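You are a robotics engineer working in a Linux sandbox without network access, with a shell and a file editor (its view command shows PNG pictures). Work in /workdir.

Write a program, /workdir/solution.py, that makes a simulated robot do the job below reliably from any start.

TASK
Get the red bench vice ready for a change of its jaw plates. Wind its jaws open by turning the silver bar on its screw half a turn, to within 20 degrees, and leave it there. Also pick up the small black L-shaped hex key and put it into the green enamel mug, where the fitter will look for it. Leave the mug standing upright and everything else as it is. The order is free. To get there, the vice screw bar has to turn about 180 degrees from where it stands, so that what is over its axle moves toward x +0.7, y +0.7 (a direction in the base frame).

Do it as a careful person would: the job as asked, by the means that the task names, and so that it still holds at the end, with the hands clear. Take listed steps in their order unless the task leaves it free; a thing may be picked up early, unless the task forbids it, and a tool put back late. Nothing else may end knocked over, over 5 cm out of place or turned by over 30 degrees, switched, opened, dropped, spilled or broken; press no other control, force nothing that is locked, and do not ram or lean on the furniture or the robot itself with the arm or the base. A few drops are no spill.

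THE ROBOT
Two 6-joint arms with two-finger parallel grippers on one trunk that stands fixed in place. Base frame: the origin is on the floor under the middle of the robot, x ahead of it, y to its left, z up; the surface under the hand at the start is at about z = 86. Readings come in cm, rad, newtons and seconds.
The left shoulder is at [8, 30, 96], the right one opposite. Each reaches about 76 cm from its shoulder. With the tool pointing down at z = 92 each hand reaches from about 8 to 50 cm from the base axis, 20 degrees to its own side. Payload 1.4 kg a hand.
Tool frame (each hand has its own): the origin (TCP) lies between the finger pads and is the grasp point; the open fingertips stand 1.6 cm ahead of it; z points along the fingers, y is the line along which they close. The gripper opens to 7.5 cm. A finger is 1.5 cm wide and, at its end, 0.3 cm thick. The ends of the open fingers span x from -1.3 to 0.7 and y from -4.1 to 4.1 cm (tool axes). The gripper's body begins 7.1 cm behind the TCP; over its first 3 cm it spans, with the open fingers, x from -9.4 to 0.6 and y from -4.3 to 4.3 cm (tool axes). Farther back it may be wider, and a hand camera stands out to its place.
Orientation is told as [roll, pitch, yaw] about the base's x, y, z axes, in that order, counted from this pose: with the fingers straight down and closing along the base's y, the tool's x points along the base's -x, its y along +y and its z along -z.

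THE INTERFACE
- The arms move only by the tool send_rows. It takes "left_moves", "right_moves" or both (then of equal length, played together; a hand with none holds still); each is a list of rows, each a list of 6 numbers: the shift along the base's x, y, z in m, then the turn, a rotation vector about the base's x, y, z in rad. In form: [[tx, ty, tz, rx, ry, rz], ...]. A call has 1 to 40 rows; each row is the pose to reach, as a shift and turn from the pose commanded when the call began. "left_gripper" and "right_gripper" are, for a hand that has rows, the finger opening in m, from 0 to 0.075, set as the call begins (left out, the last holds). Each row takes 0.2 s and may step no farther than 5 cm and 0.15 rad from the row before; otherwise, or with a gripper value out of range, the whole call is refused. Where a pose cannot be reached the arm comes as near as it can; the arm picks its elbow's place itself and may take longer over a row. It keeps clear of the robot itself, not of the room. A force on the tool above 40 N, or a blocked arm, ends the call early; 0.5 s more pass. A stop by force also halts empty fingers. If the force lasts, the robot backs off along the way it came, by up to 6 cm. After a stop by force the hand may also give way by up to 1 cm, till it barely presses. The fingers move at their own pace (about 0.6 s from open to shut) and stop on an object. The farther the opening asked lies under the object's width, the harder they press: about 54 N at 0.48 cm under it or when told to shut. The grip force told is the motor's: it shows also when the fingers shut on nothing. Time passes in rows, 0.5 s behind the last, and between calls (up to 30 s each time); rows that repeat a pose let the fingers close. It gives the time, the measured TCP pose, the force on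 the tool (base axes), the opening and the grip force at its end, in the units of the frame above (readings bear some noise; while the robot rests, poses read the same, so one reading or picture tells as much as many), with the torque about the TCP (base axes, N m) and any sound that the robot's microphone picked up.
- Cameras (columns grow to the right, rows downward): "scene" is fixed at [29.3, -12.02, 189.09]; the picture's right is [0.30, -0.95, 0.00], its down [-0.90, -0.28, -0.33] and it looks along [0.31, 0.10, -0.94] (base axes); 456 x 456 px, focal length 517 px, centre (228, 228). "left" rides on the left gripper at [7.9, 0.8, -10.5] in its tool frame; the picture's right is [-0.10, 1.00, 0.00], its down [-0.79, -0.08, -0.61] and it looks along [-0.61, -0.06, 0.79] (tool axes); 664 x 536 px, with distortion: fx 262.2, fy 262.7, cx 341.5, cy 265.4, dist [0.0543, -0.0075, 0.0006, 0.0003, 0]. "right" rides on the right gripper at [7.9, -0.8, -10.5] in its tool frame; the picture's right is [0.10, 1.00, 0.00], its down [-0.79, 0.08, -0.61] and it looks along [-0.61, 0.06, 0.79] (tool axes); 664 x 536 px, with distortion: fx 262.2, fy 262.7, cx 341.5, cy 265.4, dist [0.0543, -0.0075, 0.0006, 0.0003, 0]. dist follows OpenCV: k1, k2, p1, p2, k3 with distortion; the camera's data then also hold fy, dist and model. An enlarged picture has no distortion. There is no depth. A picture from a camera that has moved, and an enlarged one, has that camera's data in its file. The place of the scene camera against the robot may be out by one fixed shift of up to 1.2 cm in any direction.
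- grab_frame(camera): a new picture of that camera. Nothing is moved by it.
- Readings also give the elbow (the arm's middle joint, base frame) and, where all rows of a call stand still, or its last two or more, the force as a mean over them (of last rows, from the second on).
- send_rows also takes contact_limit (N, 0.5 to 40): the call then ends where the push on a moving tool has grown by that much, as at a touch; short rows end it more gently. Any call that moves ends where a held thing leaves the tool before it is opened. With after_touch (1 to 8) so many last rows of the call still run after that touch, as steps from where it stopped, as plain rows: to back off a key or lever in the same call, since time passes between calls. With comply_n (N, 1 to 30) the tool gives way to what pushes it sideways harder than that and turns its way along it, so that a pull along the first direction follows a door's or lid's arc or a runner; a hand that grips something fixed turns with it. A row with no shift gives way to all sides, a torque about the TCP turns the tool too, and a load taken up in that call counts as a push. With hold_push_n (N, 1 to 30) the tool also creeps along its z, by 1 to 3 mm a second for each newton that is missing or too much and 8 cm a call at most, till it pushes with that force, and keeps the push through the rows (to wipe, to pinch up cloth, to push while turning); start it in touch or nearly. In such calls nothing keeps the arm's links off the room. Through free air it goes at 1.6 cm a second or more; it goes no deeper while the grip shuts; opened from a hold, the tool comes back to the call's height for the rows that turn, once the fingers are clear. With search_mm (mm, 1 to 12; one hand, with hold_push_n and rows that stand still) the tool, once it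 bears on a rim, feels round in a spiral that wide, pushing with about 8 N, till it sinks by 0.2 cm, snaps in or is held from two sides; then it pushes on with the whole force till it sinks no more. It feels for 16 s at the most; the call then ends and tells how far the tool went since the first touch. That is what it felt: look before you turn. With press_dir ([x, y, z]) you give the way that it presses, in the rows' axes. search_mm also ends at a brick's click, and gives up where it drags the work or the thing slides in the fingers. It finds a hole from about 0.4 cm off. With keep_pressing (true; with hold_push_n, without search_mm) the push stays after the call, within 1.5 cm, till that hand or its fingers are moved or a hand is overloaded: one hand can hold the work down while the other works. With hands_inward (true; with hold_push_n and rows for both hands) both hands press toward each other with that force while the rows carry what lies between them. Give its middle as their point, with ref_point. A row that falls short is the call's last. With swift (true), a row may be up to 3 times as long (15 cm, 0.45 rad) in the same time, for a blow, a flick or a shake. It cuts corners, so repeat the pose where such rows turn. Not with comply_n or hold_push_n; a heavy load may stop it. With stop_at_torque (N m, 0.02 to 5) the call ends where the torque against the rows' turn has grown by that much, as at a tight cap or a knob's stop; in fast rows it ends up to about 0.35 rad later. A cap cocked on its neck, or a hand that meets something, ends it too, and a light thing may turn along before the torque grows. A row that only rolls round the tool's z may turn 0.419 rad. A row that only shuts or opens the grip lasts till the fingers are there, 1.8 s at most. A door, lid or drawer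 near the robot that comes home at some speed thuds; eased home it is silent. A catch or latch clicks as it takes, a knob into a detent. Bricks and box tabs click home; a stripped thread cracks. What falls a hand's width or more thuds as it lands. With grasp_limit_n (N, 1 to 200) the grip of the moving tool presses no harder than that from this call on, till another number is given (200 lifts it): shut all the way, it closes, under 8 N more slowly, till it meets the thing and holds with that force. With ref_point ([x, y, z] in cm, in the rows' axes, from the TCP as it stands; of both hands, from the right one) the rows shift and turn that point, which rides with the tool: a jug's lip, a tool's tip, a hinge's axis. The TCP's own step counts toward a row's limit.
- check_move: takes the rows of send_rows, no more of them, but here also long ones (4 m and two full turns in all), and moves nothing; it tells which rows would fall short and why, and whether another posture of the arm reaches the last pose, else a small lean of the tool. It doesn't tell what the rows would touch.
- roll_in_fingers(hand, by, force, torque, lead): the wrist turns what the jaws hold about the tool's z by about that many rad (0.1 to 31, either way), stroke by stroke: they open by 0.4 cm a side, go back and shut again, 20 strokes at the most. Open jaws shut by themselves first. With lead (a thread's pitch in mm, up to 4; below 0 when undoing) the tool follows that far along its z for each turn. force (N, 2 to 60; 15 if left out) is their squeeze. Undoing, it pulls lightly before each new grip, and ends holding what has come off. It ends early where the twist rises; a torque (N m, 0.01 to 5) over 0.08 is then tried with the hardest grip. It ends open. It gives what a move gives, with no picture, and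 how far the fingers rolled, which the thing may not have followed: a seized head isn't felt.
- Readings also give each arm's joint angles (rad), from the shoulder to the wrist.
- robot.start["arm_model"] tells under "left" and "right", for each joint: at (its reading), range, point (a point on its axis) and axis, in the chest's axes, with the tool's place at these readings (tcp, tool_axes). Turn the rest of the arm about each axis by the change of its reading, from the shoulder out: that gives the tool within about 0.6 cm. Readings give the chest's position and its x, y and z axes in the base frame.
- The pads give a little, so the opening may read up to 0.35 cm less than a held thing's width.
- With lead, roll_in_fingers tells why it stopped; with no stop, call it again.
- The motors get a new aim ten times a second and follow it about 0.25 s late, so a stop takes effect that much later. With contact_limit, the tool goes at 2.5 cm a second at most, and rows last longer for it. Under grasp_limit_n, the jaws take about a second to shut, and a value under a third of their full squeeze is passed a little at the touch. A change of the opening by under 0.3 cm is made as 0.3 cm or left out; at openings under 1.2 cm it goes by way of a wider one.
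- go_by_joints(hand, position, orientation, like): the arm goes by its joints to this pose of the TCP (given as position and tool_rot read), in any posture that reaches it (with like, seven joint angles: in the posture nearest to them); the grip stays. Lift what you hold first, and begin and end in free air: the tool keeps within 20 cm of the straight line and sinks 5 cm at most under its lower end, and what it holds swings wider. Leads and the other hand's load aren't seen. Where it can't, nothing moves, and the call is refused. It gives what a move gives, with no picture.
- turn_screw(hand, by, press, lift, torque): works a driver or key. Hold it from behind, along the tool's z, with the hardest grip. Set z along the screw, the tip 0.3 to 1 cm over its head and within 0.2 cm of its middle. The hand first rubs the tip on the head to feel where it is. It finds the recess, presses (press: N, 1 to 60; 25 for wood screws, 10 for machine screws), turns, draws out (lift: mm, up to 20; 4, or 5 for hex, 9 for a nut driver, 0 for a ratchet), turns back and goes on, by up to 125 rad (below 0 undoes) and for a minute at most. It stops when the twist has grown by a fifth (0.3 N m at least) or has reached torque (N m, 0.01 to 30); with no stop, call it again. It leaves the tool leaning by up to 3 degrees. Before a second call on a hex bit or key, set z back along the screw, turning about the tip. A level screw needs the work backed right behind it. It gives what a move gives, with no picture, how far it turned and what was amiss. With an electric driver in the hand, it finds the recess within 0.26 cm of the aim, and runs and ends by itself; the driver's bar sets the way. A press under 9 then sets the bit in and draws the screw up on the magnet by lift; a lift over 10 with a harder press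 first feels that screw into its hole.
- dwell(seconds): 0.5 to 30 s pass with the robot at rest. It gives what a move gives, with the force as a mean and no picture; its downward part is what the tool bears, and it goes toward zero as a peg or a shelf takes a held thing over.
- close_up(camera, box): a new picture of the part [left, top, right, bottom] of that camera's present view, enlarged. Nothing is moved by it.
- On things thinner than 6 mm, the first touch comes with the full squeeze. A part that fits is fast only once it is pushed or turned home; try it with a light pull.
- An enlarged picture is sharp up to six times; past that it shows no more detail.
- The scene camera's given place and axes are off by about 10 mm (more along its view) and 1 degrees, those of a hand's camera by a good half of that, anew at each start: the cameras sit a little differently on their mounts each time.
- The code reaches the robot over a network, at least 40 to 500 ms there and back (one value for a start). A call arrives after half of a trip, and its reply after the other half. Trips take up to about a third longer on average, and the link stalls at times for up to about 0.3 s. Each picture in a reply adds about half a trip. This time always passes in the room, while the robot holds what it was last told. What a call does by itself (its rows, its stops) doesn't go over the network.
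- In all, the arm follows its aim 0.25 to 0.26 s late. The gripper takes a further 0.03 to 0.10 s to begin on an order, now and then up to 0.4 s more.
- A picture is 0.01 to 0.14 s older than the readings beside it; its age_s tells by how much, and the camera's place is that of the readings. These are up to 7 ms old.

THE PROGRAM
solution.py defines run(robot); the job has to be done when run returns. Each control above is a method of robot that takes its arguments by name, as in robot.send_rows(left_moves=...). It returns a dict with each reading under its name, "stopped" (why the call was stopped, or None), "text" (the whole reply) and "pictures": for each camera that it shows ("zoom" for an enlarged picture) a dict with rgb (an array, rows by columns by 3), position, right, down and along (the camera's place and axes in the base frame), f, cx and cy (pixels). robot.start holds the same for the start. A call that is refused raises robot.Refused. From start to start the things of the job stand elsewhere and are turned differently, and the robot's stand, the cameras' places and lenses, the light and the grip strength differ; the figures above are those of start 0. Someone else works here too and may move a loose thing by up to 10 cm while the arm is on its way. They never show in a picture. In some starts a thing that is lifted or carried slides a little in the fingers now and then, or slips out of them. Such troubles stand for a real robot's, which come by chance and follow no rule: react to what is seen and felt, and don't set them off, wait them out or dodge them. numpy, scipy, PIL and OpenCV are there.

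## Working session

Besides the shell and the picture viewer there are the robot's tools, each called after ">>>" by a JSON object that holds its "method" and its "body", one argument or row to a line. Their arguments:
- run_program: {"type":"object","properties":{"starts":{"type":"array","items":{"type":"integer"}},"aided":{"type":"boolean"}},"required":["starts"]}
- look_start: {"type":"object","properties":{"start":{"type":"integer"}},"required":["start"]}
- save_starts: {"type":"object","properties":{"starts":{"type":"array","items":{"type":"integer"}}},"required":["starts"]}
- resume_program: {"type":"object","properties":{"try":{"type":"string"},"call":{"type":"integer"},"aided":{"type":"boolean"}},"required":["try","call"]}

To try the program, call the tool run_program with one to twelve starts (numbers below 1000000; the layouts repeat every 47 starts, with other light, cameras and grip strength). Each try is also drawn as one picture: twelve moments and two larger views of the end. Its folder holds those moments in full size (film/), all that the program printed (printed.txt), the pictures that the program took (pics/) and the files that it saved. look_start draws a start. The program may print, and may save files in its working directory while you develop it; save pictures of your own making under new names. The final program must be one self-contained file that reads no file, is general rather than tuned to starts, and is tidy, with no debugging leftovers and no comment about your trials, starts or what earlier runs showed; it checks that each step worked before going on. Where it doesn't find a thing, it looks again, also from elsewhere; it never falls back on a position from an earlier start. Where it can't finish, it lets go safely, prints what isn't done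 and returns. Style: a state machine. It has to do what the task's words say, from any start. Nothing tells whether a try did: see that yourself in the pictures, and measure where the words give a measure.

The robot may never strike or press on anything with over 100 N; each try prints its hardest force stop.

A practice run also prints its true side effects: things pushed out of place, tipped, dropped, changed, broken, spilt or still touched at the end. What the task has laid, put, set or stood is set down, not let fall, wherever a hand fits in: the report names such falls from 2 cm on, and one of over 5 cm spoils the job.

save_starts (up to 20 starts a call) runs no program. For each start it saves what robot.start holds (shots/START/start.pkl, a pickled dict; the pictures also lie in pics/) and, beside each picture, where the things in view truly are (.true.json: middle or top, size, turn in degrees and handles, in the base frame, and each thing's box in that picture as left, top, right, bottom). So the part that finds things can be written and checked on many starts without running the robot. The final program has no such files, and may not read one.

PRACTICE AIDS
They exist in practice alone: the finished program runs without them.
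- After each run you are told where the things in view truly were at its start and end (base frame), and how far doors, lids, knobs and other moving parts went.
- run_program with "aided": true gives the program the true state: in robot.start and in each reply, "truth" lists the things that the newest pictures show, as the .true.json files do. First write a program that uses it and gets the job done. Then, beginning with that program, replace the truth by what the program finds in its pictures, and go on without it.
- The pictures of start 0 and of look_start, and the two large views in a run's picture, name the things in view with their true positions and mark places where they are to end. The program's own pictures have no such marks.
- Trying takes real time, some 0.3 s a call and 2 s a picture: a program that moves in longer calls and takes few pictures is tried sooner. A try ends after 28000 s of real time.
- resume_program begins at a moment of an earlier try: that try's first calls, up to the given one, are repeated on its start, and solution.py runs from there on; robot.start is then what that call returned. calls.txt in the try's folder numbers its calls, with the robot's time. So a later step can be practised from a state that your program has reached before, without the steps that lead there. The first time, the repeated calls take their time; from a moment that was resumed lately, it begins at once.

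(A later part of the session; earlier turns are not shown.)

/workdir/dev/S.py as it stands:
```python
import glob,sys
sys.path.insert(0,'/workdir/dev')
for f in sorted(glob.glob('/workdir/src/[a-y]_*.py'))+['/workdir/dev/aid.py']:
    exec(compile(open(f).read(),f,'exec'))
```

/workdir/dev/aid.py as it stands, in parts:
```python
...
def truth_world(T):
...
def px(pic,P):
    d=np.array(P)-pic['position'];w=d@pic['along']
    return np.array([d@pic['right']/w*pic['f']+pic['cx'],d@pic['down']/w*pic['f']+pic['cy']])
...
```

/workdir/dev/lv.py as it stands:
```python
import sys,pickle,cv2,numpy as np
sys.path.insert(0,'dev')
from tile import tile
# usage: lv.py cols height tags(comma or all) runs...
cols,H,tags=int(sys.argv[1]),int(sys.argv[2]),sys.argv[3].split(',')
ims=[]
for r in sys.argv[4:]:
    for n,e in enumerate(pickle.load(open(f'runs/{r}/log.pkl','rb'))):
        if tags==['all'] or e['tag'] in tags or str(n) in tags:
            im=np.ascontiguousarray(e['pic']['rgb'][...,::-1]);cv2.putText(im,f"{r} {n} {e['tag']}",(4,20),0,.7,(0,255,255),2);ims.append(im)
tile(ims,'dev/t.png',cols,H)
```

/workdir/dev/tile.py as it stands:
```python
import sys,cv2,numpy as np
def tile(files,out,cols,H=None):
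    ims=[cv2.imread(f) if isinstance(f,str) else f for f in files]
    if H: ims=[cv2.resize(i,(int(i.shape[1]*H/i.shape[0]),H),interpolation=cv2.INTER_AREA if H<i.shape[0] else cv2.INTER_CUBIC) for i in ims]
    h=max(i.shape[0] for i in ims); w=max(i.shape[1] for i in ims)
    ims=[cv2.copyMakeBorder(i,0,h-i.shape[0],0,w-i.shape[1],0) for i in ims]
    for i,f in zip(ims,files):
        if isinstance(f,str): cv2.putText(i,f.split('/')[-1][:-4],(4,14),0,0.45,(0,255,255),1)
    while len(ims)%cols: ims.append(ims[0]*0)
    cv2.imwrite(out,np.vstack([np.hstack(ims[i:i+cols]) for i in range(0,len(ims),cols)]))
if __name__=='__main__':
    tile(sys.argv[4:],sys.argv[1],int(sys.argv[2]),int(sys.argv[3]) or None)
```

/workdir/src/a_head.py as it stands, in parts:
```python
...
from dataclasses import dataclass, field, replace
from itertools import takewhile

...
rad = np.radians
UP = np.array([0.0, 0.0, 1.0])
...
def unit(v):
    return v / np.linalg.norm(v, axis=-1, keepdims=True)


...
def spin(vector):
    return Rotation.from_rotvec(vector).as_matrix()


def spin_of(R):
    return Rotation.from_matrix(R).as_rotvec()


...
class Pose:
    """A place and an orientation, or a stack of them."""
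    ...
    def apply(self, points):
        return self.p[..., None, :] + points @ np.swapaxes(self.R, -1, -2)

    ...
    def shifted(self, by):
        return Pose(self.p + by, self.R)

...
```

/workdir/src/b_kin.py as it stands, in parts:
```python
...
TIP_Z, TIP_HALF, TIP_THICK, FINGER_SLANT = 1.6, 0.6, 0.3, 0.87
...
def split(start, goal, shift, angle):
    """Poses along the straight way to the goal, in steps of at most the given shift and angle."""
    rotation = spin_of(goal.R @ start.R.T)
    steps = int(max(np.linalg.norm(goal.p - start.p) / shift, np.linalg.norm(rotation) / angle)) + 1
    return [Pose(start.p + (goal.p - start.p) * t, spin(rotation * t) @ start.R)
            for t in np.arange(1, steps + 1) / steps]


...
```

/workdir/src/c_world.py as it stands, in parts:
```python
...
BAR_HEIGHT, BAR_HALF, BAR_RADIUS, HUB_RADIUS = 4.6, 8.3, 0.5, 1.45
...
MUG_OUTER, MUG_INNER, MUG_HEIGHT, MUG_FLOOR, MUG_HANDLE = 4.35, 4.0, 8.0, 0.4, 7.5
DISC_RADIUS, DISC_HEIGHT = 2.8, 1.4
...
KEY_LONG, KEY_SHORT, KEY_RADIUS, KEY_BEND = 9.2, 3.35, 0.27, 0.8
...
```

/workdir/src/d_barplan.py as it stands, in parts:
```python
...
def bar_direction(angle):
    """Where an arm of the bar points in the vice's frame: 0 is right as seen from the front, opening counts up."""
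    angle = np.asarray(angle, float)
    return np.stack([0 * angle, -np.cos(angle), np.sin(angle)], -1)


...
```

View /workdir/dev/t.png

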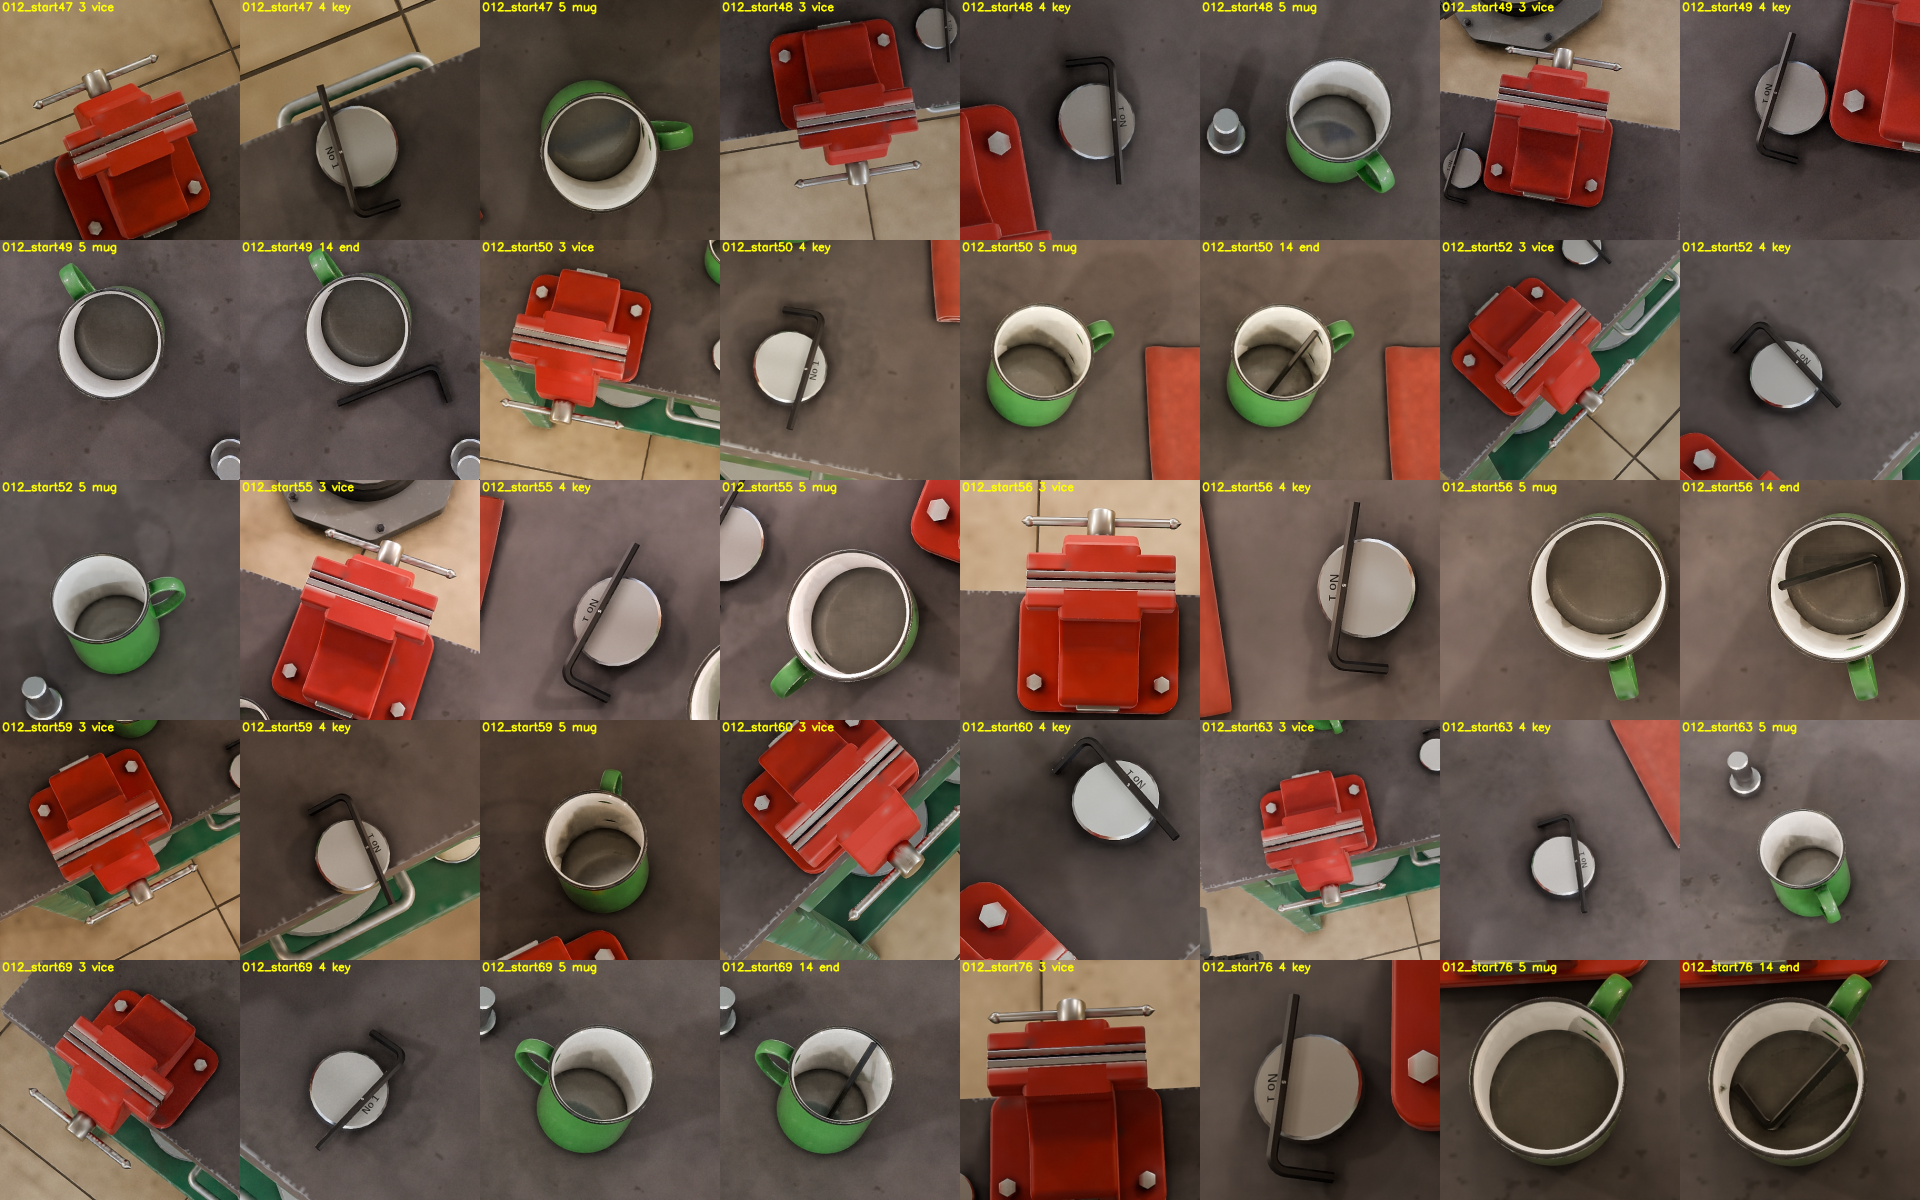

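```bash
cd /workdir && python3 dev/lv.py 4 380 bar $(ls runs | grep ^012)
```

```text
(no output)
```

View /workdir/dev/t.png

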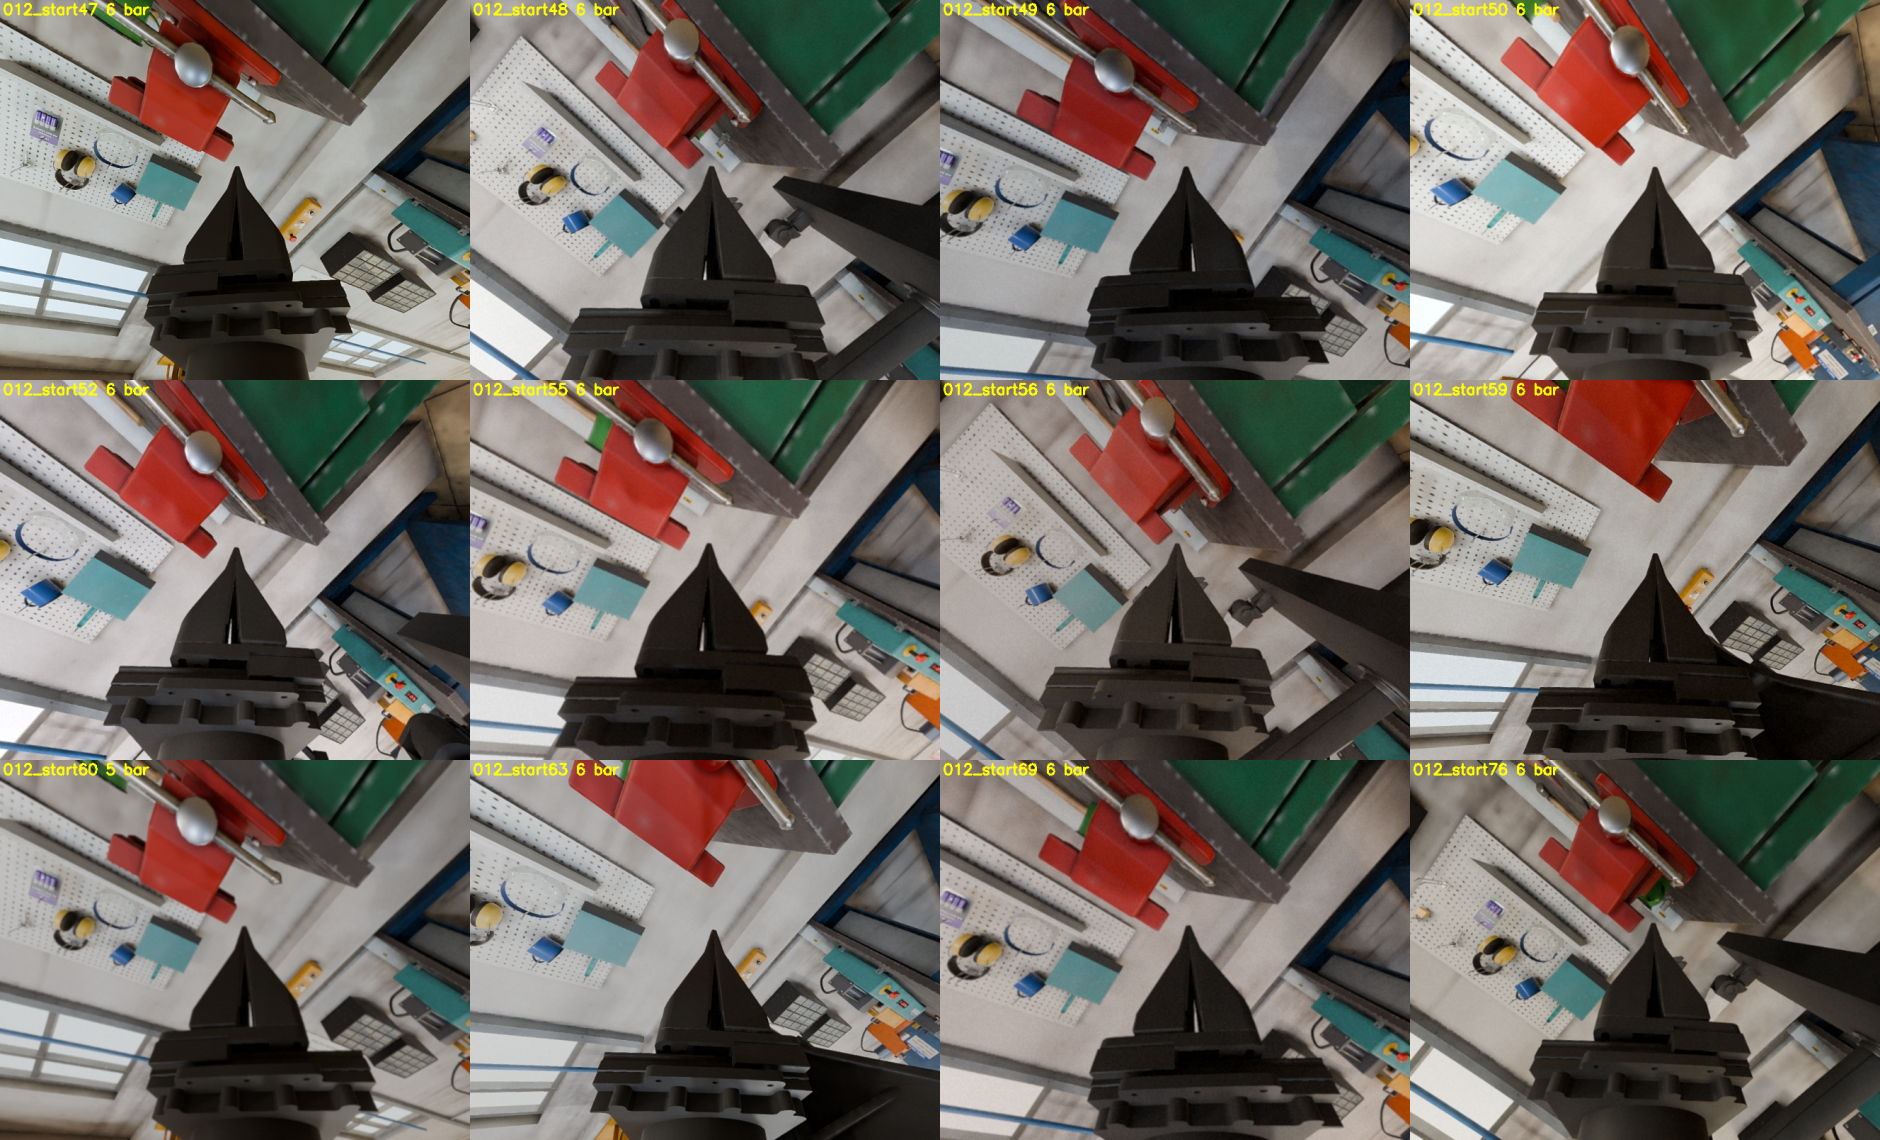

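```bash
cd /workdir && cat > src/f_vision.py <<'E'
# ------------------------------------------------------------------ fitting outlines to pictures

DIRECTIONS = 24


@dataclass
class View:
    """A picture, its camera (axes: right, down, along) and where it shows the room rather than the robot."""
    rgb: np.ndarray
    pose: Pose
    focal: np.ndarray
    centre: np.ndarray
    seen: np.ndarray
    distortion: tuple = (0.0, 0.0)

    @classmethod
    def of(cls, picture):
        axes = np.stack([picture[name] for name in ("right", "down", "along")], -1).astype(float)
        rgb = np.asarray(picture["rgb"], np.float32)
        return cls(rgb, Pose(np.array(picture["position"], float), Rotation.from_matrix(axes).as_matrix()),
                   np.array([picture["f"], picture.get("fy", picture["f"])], float),
                   np.array([picture["cx"], picture["cy"]], float) - 0.5,
                   np.ones(rgb.shape[:2], np.uint8), tuple(picture.get("dist", (0.0, 0.0))[:2]))

    @property
    def size(self):
        return np.array(self.seen.shape[::-1])

    def project(self, points):
        local = self.pose.local(points)
        xy = local[..., :2] / np.maximum(local[..., 2:], 0.5)
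        r2 = np.minimum((xy ** 2).sum(-1, keepdims=True), 4)
        return xy * (1 + self.distortion[0] * r2 + self.distortion[1] * r2 ** 2) * self.focal + self.centre

    def ray(self, pixels):
        xy = (pixels - self.centre) / self.focal
        return np.concatenate([xy, np.ones_like(xy[..., :1])], -1) @ self.pose.R.T

    def at_level(self, pixels, z):
        ray = self.ray(np.asarray(pixels, float))
        return self.pose.p + ray * (z - self.pose.p[2]) / ray[..., 2:]

    def shows(self, pixels):
        x, y = np.moveaxis(np.clip(np.round(pixels), -1, self.size).astype(int) + 1, -1, 0)
        return np.pad(self.seen, 1)[y, x] > 0

    def hide(self, points):
        """Marks the convex hull of the points as hidden."""
        hull = cv2.convexHull(np.clip(self.project(points), -5000, 5000).astype(np.int32))
        cv2.fillConvexPoly(self.seen, hull, 0)

    def aimed(self, point, half, density, level=False):
        """The part within half cm of the point, at density px/cm, as seen straight at it or straight down."""
        along = -UP if level else unit(point - self.pose.p)
        right = unit(np.cross(self.pose.R[:, 1], along))
        pose = Pose(self.pose.p, np.stack([right, np.cross(along, right), along], -1))
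        local, side = pose.local(point), int(2 * half * density)
        view = View(None, pose, np.full(2, density * local[2]), side / 2 - density * local[:2], None)
        pixels = np.stack(np.meshgrid(np.arange(side), np.arange(side)), -1)
        source = self.project(pose.p + 50 * view.ray(pixels)).astype(np.float32)
        shrink = np.linalg.norm(source[side // 2, side // 2 + 1] - source[side // 2, side // 2])
        rgb = cv2.GaussianBlur(self.rgb, (0, 0), 0.4 * shrink) if shrink > 1.3 else self.rgb
        view.rgb = cv2.remap(rgb, source, None, cv2.INTER_LINEAR, borderMode=cv2.BORDER_REPLICATE)
        view.seen = cv2.remap(self.seen, source, None, cv2.INTER_NEAREST)
        return view


def redness(rgb):
    return np.clip(((rgb[..., 0] - rgb[..., 1:].max(-1)) / (rgb[..., 0] + 12) - 0.2) / 0.35, 0, 1)


def greenness(rgb):
    return np.clip(((rgb[..., 1] - rgb[..., ::2].max(-1)) / (rgb[..., 1] + 12) - 0.04) / 0.25, 0, 1)


def gradients(view, cue, blur):
    """Gradients (x + iy, by channel) that point out of a thing with this cue, in units of a faint edge."""
    if cue == "any":
        image, faint = np.log(view.rgb + 12), 0.14
    elif cue == "dark":
        image, faint = np.log(view.rgb.mean(-1) + 12), 0.1
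    else:
        image, faint = -(redness if cue == "red" else greenness)(view.rgb), 0.2
    image = cv2.GaussianBlur(image, (0, 0), blur).reshape(*view.seen.shape, -1)
    dy, dx = np.gradient(image, axis=(0, 1))
    return (dx + 1j * dy) * (2.5 * np.hypot(blur, 0.8) / faint) * view.seen[..., None]


def agreement(gradient, normal, cue):
    """How well gradients fit an edge with the given normal (x + iy): near 1 for a clear edge, 0 by chance."""
    along = gradient * np.conj(normal)
    power = (np.abs(gradient) ** 2).mean(-1)
    twice = (along ** 2).real.mean(-1) / (power + 1)
    return twice if cue == "any" else (twice + along.real.mean(-1) / np.sqrt(power + 1)) / 2


@dataclass
class Shape:
    """What shows of a thing: the outline of some convex solids, and some closed curves."""
    cue: str
    solids: list
    curves: list = ()
    weight: float = 1.0

    def placed(self, pose):
        return replace(self, solids=[pose.apply(s) for s in self.solids], curves=[pose.apply(c) for c in self.curves])

    def edges(self, view, pose, spacing):
        """Points on the edges, in the thing's frame, and the outward normals there in the picture."""
        covered = np.zeros(view.seen.shape, np.uint8)
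        loops = []
        for solid in self.solids:
            pixels = view.project(pose.apply(solid))
            hull = cv2.convexHull(pixels.astype(np.float32), returnPoints=False)[:, 0]
            cv2.fillConvexPoly(covered, (np.clip(pixels[hull], -2000, 2000) * 8).astype(np.int32), 1, shift=3)
            loops.append((solid[hull], pixels[hull], True))
        loops += [(curve, view.project(pose.apply(curve)), False) for curve in self.curves]
        points, normals = [], []
        for corners, pixels, outline in loops:
            step = (np.roll(pixels, -1, 0) - pixels) @ (1, 1j)
            reached = np.r_[0, np.cumsum(np.abs(step))]
            marks = np.arange(spacing / 2, min(reached[-1], 600 * spacing), spacing)
            i = np.searchsorted(reached, marks) - 1
            part = ((marks - reached[i]) / np.abs(step[i]))[:, None]
            point, normal = corners[i] * (1 - part) + np.roll(corners, -1, 0)[i] * part, -1j * step[i] / np.abs(step[i])
            outside = view.project(pose.apply(point)) + 1.8 * np.stack([normal.real, normal.imag], -1)
            keep = ~(replace(view, seen=covered).shows(outside) & outline)
            points.append(point[keep])
            normals.append(normal[keep])
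        return np.vstack(points), np.concatenate(normals)


@dataclass
class Fit:
    pose: Pose
    quality: np.ndarray     # for each shape: how clearly the edges in view show
    share: np.ndarray       # for each shape: how much of it is in view
    score: float


def search(view, shapes, poses, reach, count, spacing=4.0):
    """Shifts each of the poses by up to reach px across the view; returns the best few distinct results."""
    normals = np.exp(2j * np.pi * np.arange(DIRECTIONS) / DIRECTIONS)
    margin, window, maps = reach + 30, 2 * reach + 1, {}
    for cue in {shape.cue for shape in shapes}:
        gradient = gradients(view, cue, 0.9)
        maps[cue] = [np.pad(agreement(gradient, n, cue).astype(np.float32), 2 * margin) for n in normals]
    found = []
    for pose in poses:
        total = np.zeros((window, window), np.float32)
        for shape in shapes:
            points, normal = shape.edges(view, pose, spacing)
            pixels = np.clip(np.round(view.project(pose.apply(points))), -margin, view.size + margin - 1).astype(int)
            part = np.zeros_like(total)
            for (x, y), i in zip(pixels + 2 * margin - reach, np.round(np.angle(normal) / (2 * np.pi) * DIRECTIONS)):
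                part += maps[shape.cue][int(i)][y:y + window, x:x + window]
            total += part * shape.weight / max(len(points), 1)
        middle = pose.apply(points).mean(0) if len(points) else pose.p
        for _ in range(3):
            _, value, _, (x, y) = cv2.minMaxLoc(total)
            shift = view.pose.R[:, :2] @ (np.array([x, y]) - reach) * view.pose.local(middle)[2] / view.focal[0]
            found.append((value, pose.shifted(shift), view.project(pose.apply(shapes[0].solids[0][[0, -1]]) + shift)))
            cv2.circle(total, (x, y), 4, -1.0, -1)
    best = []
    for value, pose, marks in sorted(found, key=lambda item: -item[0]):
        if len(best) < count and all(np.abs(marks - other).max() > 3 for _, other in best):
            best.append((pose, marks))
    return [pose for pose, _ in best]


@dataclass
class Prior:
    """An expected pose, and how far the thing may be shifted along and turned about the axes of a frame."""
    pose: Pose
    frame: Pose
    spread: np.ndarray

    def offset(self, pose):
        R = pose.R @ self.pose.R.T
        shift = pose.p + R @ (self.frame.p - self.pose.p) - self.frame.p
        return np.r_[shift @ self.frame.R, spin_of(R) @ self.frame.R]

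    def moved(self, offset):
        R = spin(self.frame.R @ offset[3:])
        return Pose(self.frame.p + self.frame.R @ offset[:3] + R @ (self.pose.p - self.frame.p), R @ self.pose.R)

    def samples(self, count):
        draws = np.random.default_rng(0).uniform(-1.6, 1.6, (count, 6)) * self.spread
        return [self.pose] + [self.moved(draw) for draw in draws]


def edge_profiles(view, gradient, shape, pose, offsets):
    """The shape's edge points that are in view, their normals, and the gradients along those normals."""
    points, normal = shape.edges(view, pose, 3.0)
    pixels = view.project(pose.apply(points))
    shown = view.shows(pixels)
    points, normal = points[shown], normal[shown, None]
    at = (pixels[shown] @ (1, 1j))[:, None] + normal * offsets
    profile = np.stack([ndimage.map_coordinates(channel, [at.imag, at.real], order=1)
                        for channel in np.moveaxis(gradient, -1, 0)], -1)
    return points, normal, profile, shown.mean() if len(shown) else 0.0


def refine(views, shapes, prior, pose, reaches=(5, 4, 3, 2.5, 2, 1.5, 1.5)):
    """Draws the shapes' edges onto the nearest edges in the views, each given with its gradients by cue."""
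    offset = prior.offset(pose)
    for reach in reaches:
        offsets = np.arange(-reach - 1, reach + 1.1, 0.5)
        poses = [prior.moved(offset + 1e-4 * row) for row in np.vstack([np.eye(6), np.zeros(6)])]
        A, b = np.diag(prior.spread ** -2.0), -offset / prior.spread ** 2
        for (view, gradient), shape in product(views, shapes):
            points, normal, profile, _ = edge_profiles(view, gradient[shape.cue], shape, poses[-1], offsets)
            if len(points) == 0:
                continue
            slope = (profile * np.conj(normal[..., None])).real
            slope = np.linalg.norm(slope, axis=-1) if shape.cue == "any" else slope[..., 0]
            clear = np.maximum(agreement(profile, normal[..., None], shape.cue), 0)
            peak = (slope[:, 1:-1] >= slope[:, :-2]) & (slope[:, 1:-1] > slope[:, 2:])
            merit = (clear * np.abs(slope) ** 0.3 * np.exp(-(offsets / reach) ** 2))[:, 1:-1] * peak
            rows, i = np.arange(len(points)), merit.argmax(1) + 1
            before, top, after = slope[rows, i - 1], slope[rows, i], slope[rows, i + 1]
            miss = offsets[i] + np.clip(0.25 * (after - before) / np.maximum(2 * top - before - after, 1e-6), -0.3, 0.3)
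            weight = clear[rows, i] * peak[rows, i - 1] / (1 + (2 * miss / reach) ** 2) * shape.weight * 60 / max(len(points), 40)
            pixels = np.array([view.project(p.apply(points)) @ (1, 1j) for p in poses])
            J = ((pixels[:-1] - pixels[-1]) * np.conj(normal[:, 0])).real / 1e-4
            A += (J * weight) @ J.T
            b += J @ (weight * miss)
        offset = offset + np.linalg.solve(A, b)
    pose = prior.moved(offset)
    quality, share = np.zeros((2, len(shapes)))
    for (view, gradient), (i, shape) in product(views, enumerate(shapes)):
        _, normal, profile, shown = edge_profiles(view, gradient[shape.cue], shape, pose, np.array([-0.7, 0, 0.7]))
        if shown:
            quality[i] += shown * agreement(profile, normal[..., None], shape.cue).max(1).mean()
            share[i] += shown
    quality, share = quality / np.maximum(share, 1e-6), share / len(views)
    score = np.average(quality * np.sqrt(share), weights=[shape.weight for shape in shapes])
    return Fit(pose, quality, share, score - 0.006 * np.sum((offset / prior.spread) ** 2))


def prepared(view, shapes):
    return view, {cue: gradients(view, cue, 0.8) for cue in {shape.cue for shape in shapes}}


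def locate(view, shapes, prior, half, density, reach, guesses=40, level=False):
    """Finds the shapes, which lie within half cm of the prior's frame, up to reach cm from where expected."""
    middle = prior.frame.p
    poses = prior.samples(guesses)
    if not level:
        along = unit(middle - view.pose.p)
        shifts = [prior.frame.R @ prior.offset(pose)[:3] for pose in poses]
        poses = [pose.shifted(along * (shift @ along) - shift) for pose, shift in zip(poses, shifts)]
    starts = search(view.aimed(middle, half + reach, density, level), shapes, poses, int(reach * density), 6)
    fine = [prepared(view.aimed(middle, half + reach, 1.8 * density, level), shapes)]
    return max((refine(fine, shapes, prior, start) for start in starts), key=lambda fit: fit.score)


E
cat > src/g_shapes.py <<'E'
# ------------------------------------------------------------------ what the things look like


def ring(centre, axis, radius, count=24):
    axis = unit(np.array(axis, float))
    first = unit(np.cross(axis, (0.3, 0.5, 0.81)))
    angles = np.arange(count)[:, None] * 2 * np.pi / count
    return np.array(centre) + radius * (np.cos(angles) * first + np.sin(angles) * np.cross(axis, first))


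def rod(start, end, radius, count=12):
    axis = np.subtract(end, start)
    return np.vstack([ring(start, axis, radius, count), ring(end, axis, radius, count)])


def slab(profile, half_width, chamfer=0.25):
    """A solid with the (x, z) profile between y = -half_width and +half_width, its edges broken."""
    profile = np.array(profile, float)
    inner = profile + chamfer * np.sign(profile.mean(0) - profile)
    return np.array([(x, side * y, z) for side in (-1, 1)
                     for outline, y in ((profile, half_width - chamfer), (inner, half_width)) for x, z in outline])


def vice_shape(d):
    return Shape("red", [
        np.vstack([ring((x, y, z), UP, d[0], 16) for x in (d[1], d[2]) for y in (-d[3], d[3]) for z in (-4.6, d[4])]),
        slab([(d[5], d[6]), (d[5], d[7]), (d[8], d[9]), (7.0, d[9]), (7.0, d[6])], d[10]),
        slab([(d[11], d[12]), (d[11], d[13]), (d[14], d[13]), (d[14], d[12])], d[15]),
        slab([(7.5, -3.5), (7.5, d[9]), (d[16], d[9]), (d[17], d[18]), (d[17], -3.5)], d[19]),
        slab([(7.5, -3.5), (7.5, d[20]), (d[21], d[20]), (d[21], -3.5)], d[22]),
    ])


VICE_DIMENSIONS = [1.5, 8.1, 17.7, 7.1, -3.4, 1.6, -2.6, 2.4, 4.2, 7.4, 3.8, 5.1, 4.6, 7.4, 10.2, 7.1, 11.2, 13.5, 2.4, 3.8, 2.4, 18.9, 4.0]
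VICE = vice_shape(VICE_DIMENSIONS)
HUB = Shape("any", [rod((-1.3, 0, 0), (1.5, 0, 0), HUB_RADIUS, 20)], weight=0.3)


def bar_shape(angle, ends=(-1, 1)):
    """The bar outside its hub, with the knobs at its ends."""
    solids = []
    for along in np.multiply.outer(ends, bar_direction(angle)):
        solids.append(rod(along * HUB_RADIUS, along * 7.3, BAR_RADIUS))
        solids.append(np.vstack([rod(along * 7.2, along * 7.8, 0.66), ring(along * BAR_HALF, along, 0.2, 6)]))
    return Shape("any", solids, weight=0.7)


KEY_LINE = np.array([(-KEY_LONG, 0, 0), (-KEY_BEND, 0, 0), (-0.4, 0.11, 0), (-0.11, 0.4, 0), (0, KEY_BEND, 0), (0, KEY_SHORT, 0)])
KEY = Shape("dark", [rod(a, b, KEY_RADIUS, 8) for a, b in zip(KEY_LINE, KEY_LINE[1:])])
DISC = Shape("any", [rod((0, 0, -DISC_HEIGHT), (0, 0, -0.1), DISC_RADIUS, 32)], [ring((0, 0, 0), UP, DISC_RADIUS - 0.1, 32)])
MUG_BODY = Shape("green", [np.vstack([ring((0, 0, z), UP, r, 32) for z, r in ((0, 3.7), (0.6, 4.25), (7.7, 4.25))])])
MUG_RIM = Shape("any", [], [ring((0, 0, MUG_HEIGHT - 0.1), UP, r, 32) for r in (MUG_INNER, MUG_OUTER)])

FINGER_PROFILE = [(TIP_Z, 0.3), (0.0, 0.6), (-2.5, 1.2), (-7.1, 2.3)]     # its thickness along its length


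def finger_solid(opening, side, back=-7.1):
    return np.array([(x, side * (opening / 2 + t), z) for z, thick in FINGER_PROFILE if z >= back for t in (0, thick)
                     for x in (TIP_HALF, -TIP_HALF - FINGER_SLANT * (TIP_Z - z))])


E
sed -i 's/from itertools import takewhile/from itertools import product, takewhile/' src/a_head.py
cat >> dev/aid.py <<'E'
def draw(view,shapes,pose,scale=1,im=None,col=(0,255,255)):
    if im is None: im=cv2.resize(np.clip(view.rgb[...,::-1]*np.where(view.seen>0,1,.6)[...,None],0,255).astype('u1'),None,fx=scale,fy=scale,interpolation=cv2.INTER_CUBIC)
    for s in shapes:
        P,n=s.edges(view,pose,5/scale)
        for x,y in (view.project(pose.apply(P))+.5)*scale-.5: cv2.circle(im,(int(round(x)),int(round(y))),1,col,-1)
    return im
def label(im,t,row=0):
    cv2.putText(im,t,(3,14+16*row),0,.45,(0,0,0),3);cv2.putText(im,t,(3,14+16*row),0,.45,(0,255,255),1);return im
def entries(pat,tags):
    import glob
    for f in sorted(sum((glob.glob('/workdir/runs/%s/log.pkl'%p) for p in pat.split(',')),[])):
        L=pickle.load(open(f,'rb'));T=[]
        for e in L[::-1]:T+=e['truth'] or []
        for n,e in enumerate(L):
            if e['tag'] in tags.split(','):
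                e['name']=f.split('/')[-2].replace('_start','/')+':%d'%n;e['world']=truth_world(T+(e['truth'] or []));yield e
E
cat > dev/v1.py <<'E'
from S import *
from tile import tile
import time
ims=[];data=[]
for e in entries('012*','vice,bar'):
    v=View.of(e['pic']);w=e['world'];t=time.time()
    mid=w.vice.apply(np.array([[5.,0,1]]))[0];sc=e['cam']=='scene'
    pr=Prior(w.vice,Pose(mid,np.eye(3)),np.r_[1.5,1.5,1.5,rad([1,1,1]) if sc else rad([3.5]*3)])
    sh=[VICE,bar_shape(0),HUB]
    f=locate(v,sh,pr,16,4,4,30)
    o=pr.offset(f.pose);print(e['name'],e['cam'],f.quality,f.share,'%.2f'%f.score,f.pose.p-w.vice.p,np.degrees(o[3:]),'%.1fs'%(time.time()-t))
    if len(ims)<12:ims.append(label(draw(v,sh,f.pose),e['name']))
    data.append((v,pr,f.pose))
pickle.dump([(vars(v)|{'pose':vars(v.pose)},vars(pr.pose),pr.frame.p,pr.spread,vars(p)) for v,pr,p in data],open('/tmp/vice.pkl','wb'))
tile(ims,'dev/t.png',4,456)
E
python3 dev/v1.py
```

```text
012/47:3 scene [0.86 0.72 0.55] [0.92 1.   1.  ] 0.73 [ 0.47 -1.68 -0.5 ] [-0.84 -0.23 -0.49] 0.3s
012/47:6 left [0.77 0.72 0.64] [0.88 0.91 1.  ] 0.69 [ 0.09 -0.08 -0.07] [-1.7   1.56 -0.51] 0.3s
012/48:3 scene [0.88 0.68 0.54] [1. 1. 1.] 0.74 [ 0.83 -0.02 -0.15] [ 1.33 -0.06 -0.77] 0.3s
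012/48:6 right [0.8  0.67 0.52] [0.97 0.76 1.  ] 0.66 [-0.47 -1.98 -0.47] [ 2.22  1.76 -1.4 ] 0.3s
012/49:3 scene [0.76 0.77 0.5 ] [1. 1. 1.] 0.71 [-2.02  0.49  0.38] [-0.55 -0.83  0.18] 0.3s
012/49:6 left [0.75 0.58 0.59] [0.95 0.88 1.  ] 0.62 [-1.05  0.11  1.58] [-2.84 -3.06 -1.49] 0.3s
012/50:3 scene [0.87 0.76 0.48] [1. 1. 1.] 0.72 [-1.12  3.69 -0.45] [ 0.26 -1.43 -0.03] 0.3s
012/50:6 right [0.77 0.65 0.61] [0.86 0.66 1.  ] 0.62 [-1.4   0.44 -0.  ] [ 3.51 -0.2  -2.83] 0.3s
012/52:3 scene [0.85 0.75 0.41] [1. 1. 1.] 0.73 [-0.76  0.8  -0.36] [ 1.46 -0.24  0.92] 0.2s
012/52:6 right [0.75 0.72 0.7 ] [0.93 0.79 1.  ] 0.67 [-0.59  0.12  1.68] [ 2.96 -2.05 -0.55] 0.3s
012/55:3 scene [0.74 0.75 0.55] [0.88 1.   1.  ] 0.66 [ 1.17  0.61 -0.17] [-0.98 -1.49  0.25] 0.3s
012/55:6 right [0.72 0.57 0.61] [0.9 0.8 1. ] 0.57 [-0.82 -0.36  2.05] [-5.46  5.5   0.35] 0.3s
012/56:3 scene [0.85 0.57 0.43] [1. 1. 1.] 0.64 [-1.93 -1.06 -0.81] [2.2  0.85 0.26] 0.3s
012/56:6 right [0.81 0.65 0.53] [0.96 0.74 1.  ] 0.65 [-0.35 -1.45 -0.93] [ 2.16  4.12 -2.3 ] 0.3s
012/59:3 scene [0.89 0.67 0.47] [1. 1. 1.] 0.73 [-0.25  0.83 -1.38] [-0.06 -1.52 -0.37] 0.3s
012/59:6 right [0.87 0.8  0.  ] [0.64 0.33 0.  ] 0.50 [-1.56  0.45  1.21] [-0.63 -0.72  1.79] 0.3s
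012/60:3 scene [0.82 0.87 0.59] [0.85 0.95 1.  ] 0.71 [-2.02 -3.06 -1.48] [-1.36 -0.89  0.1 ] 0.3s
012/60:5 left [0.7  0.68 0.68] [0.84 0.8  1.  ] 0.64 [-0.3   0.78 -0.42] [-0.66 -0.57 -1.56] 0.3s
012/63:3 scene [0.81 0.78 0.62] [1. 1. 1.] 0.75 [-1.22  0.53 -2.  ] [-0.25 -0.51 -0.51] 0.3s
012/63:6 right [0.85 0.84 0.61] [0.68 0.42 0.19] 0.57 [-1.05  0.07  0.75] [-0.54 -0.91 -0.22] 0.3s
012/69:3 scene [0.86 0.7  0.38] [1. 1. 1.] 0.71 [-0.36  0.97 -0.55] [-1.18 -1.14 -0.25] 0.3s
012/69:6 left [0.72 0.71 0.58] [0.92 0.79 1.  ] 0.64 [-0.37  0.68 -0.13] [ 0.63 -3.8  -0.81] 0.3s
012/76:3 scene [0.89 0.72 0.26] [0.72 1.   1.  ] 0.63 [ 0.77 -0.05 -0.35] [ 2.45 -0.42  0.24] 0.3s
012/76:6 right [0.79 0.67 0.52] [1.   0.87 1.  ] 0.69 [-0.14 -0.84  0.46] [ 1.45 -1.75 -0.43] 0.3s
```

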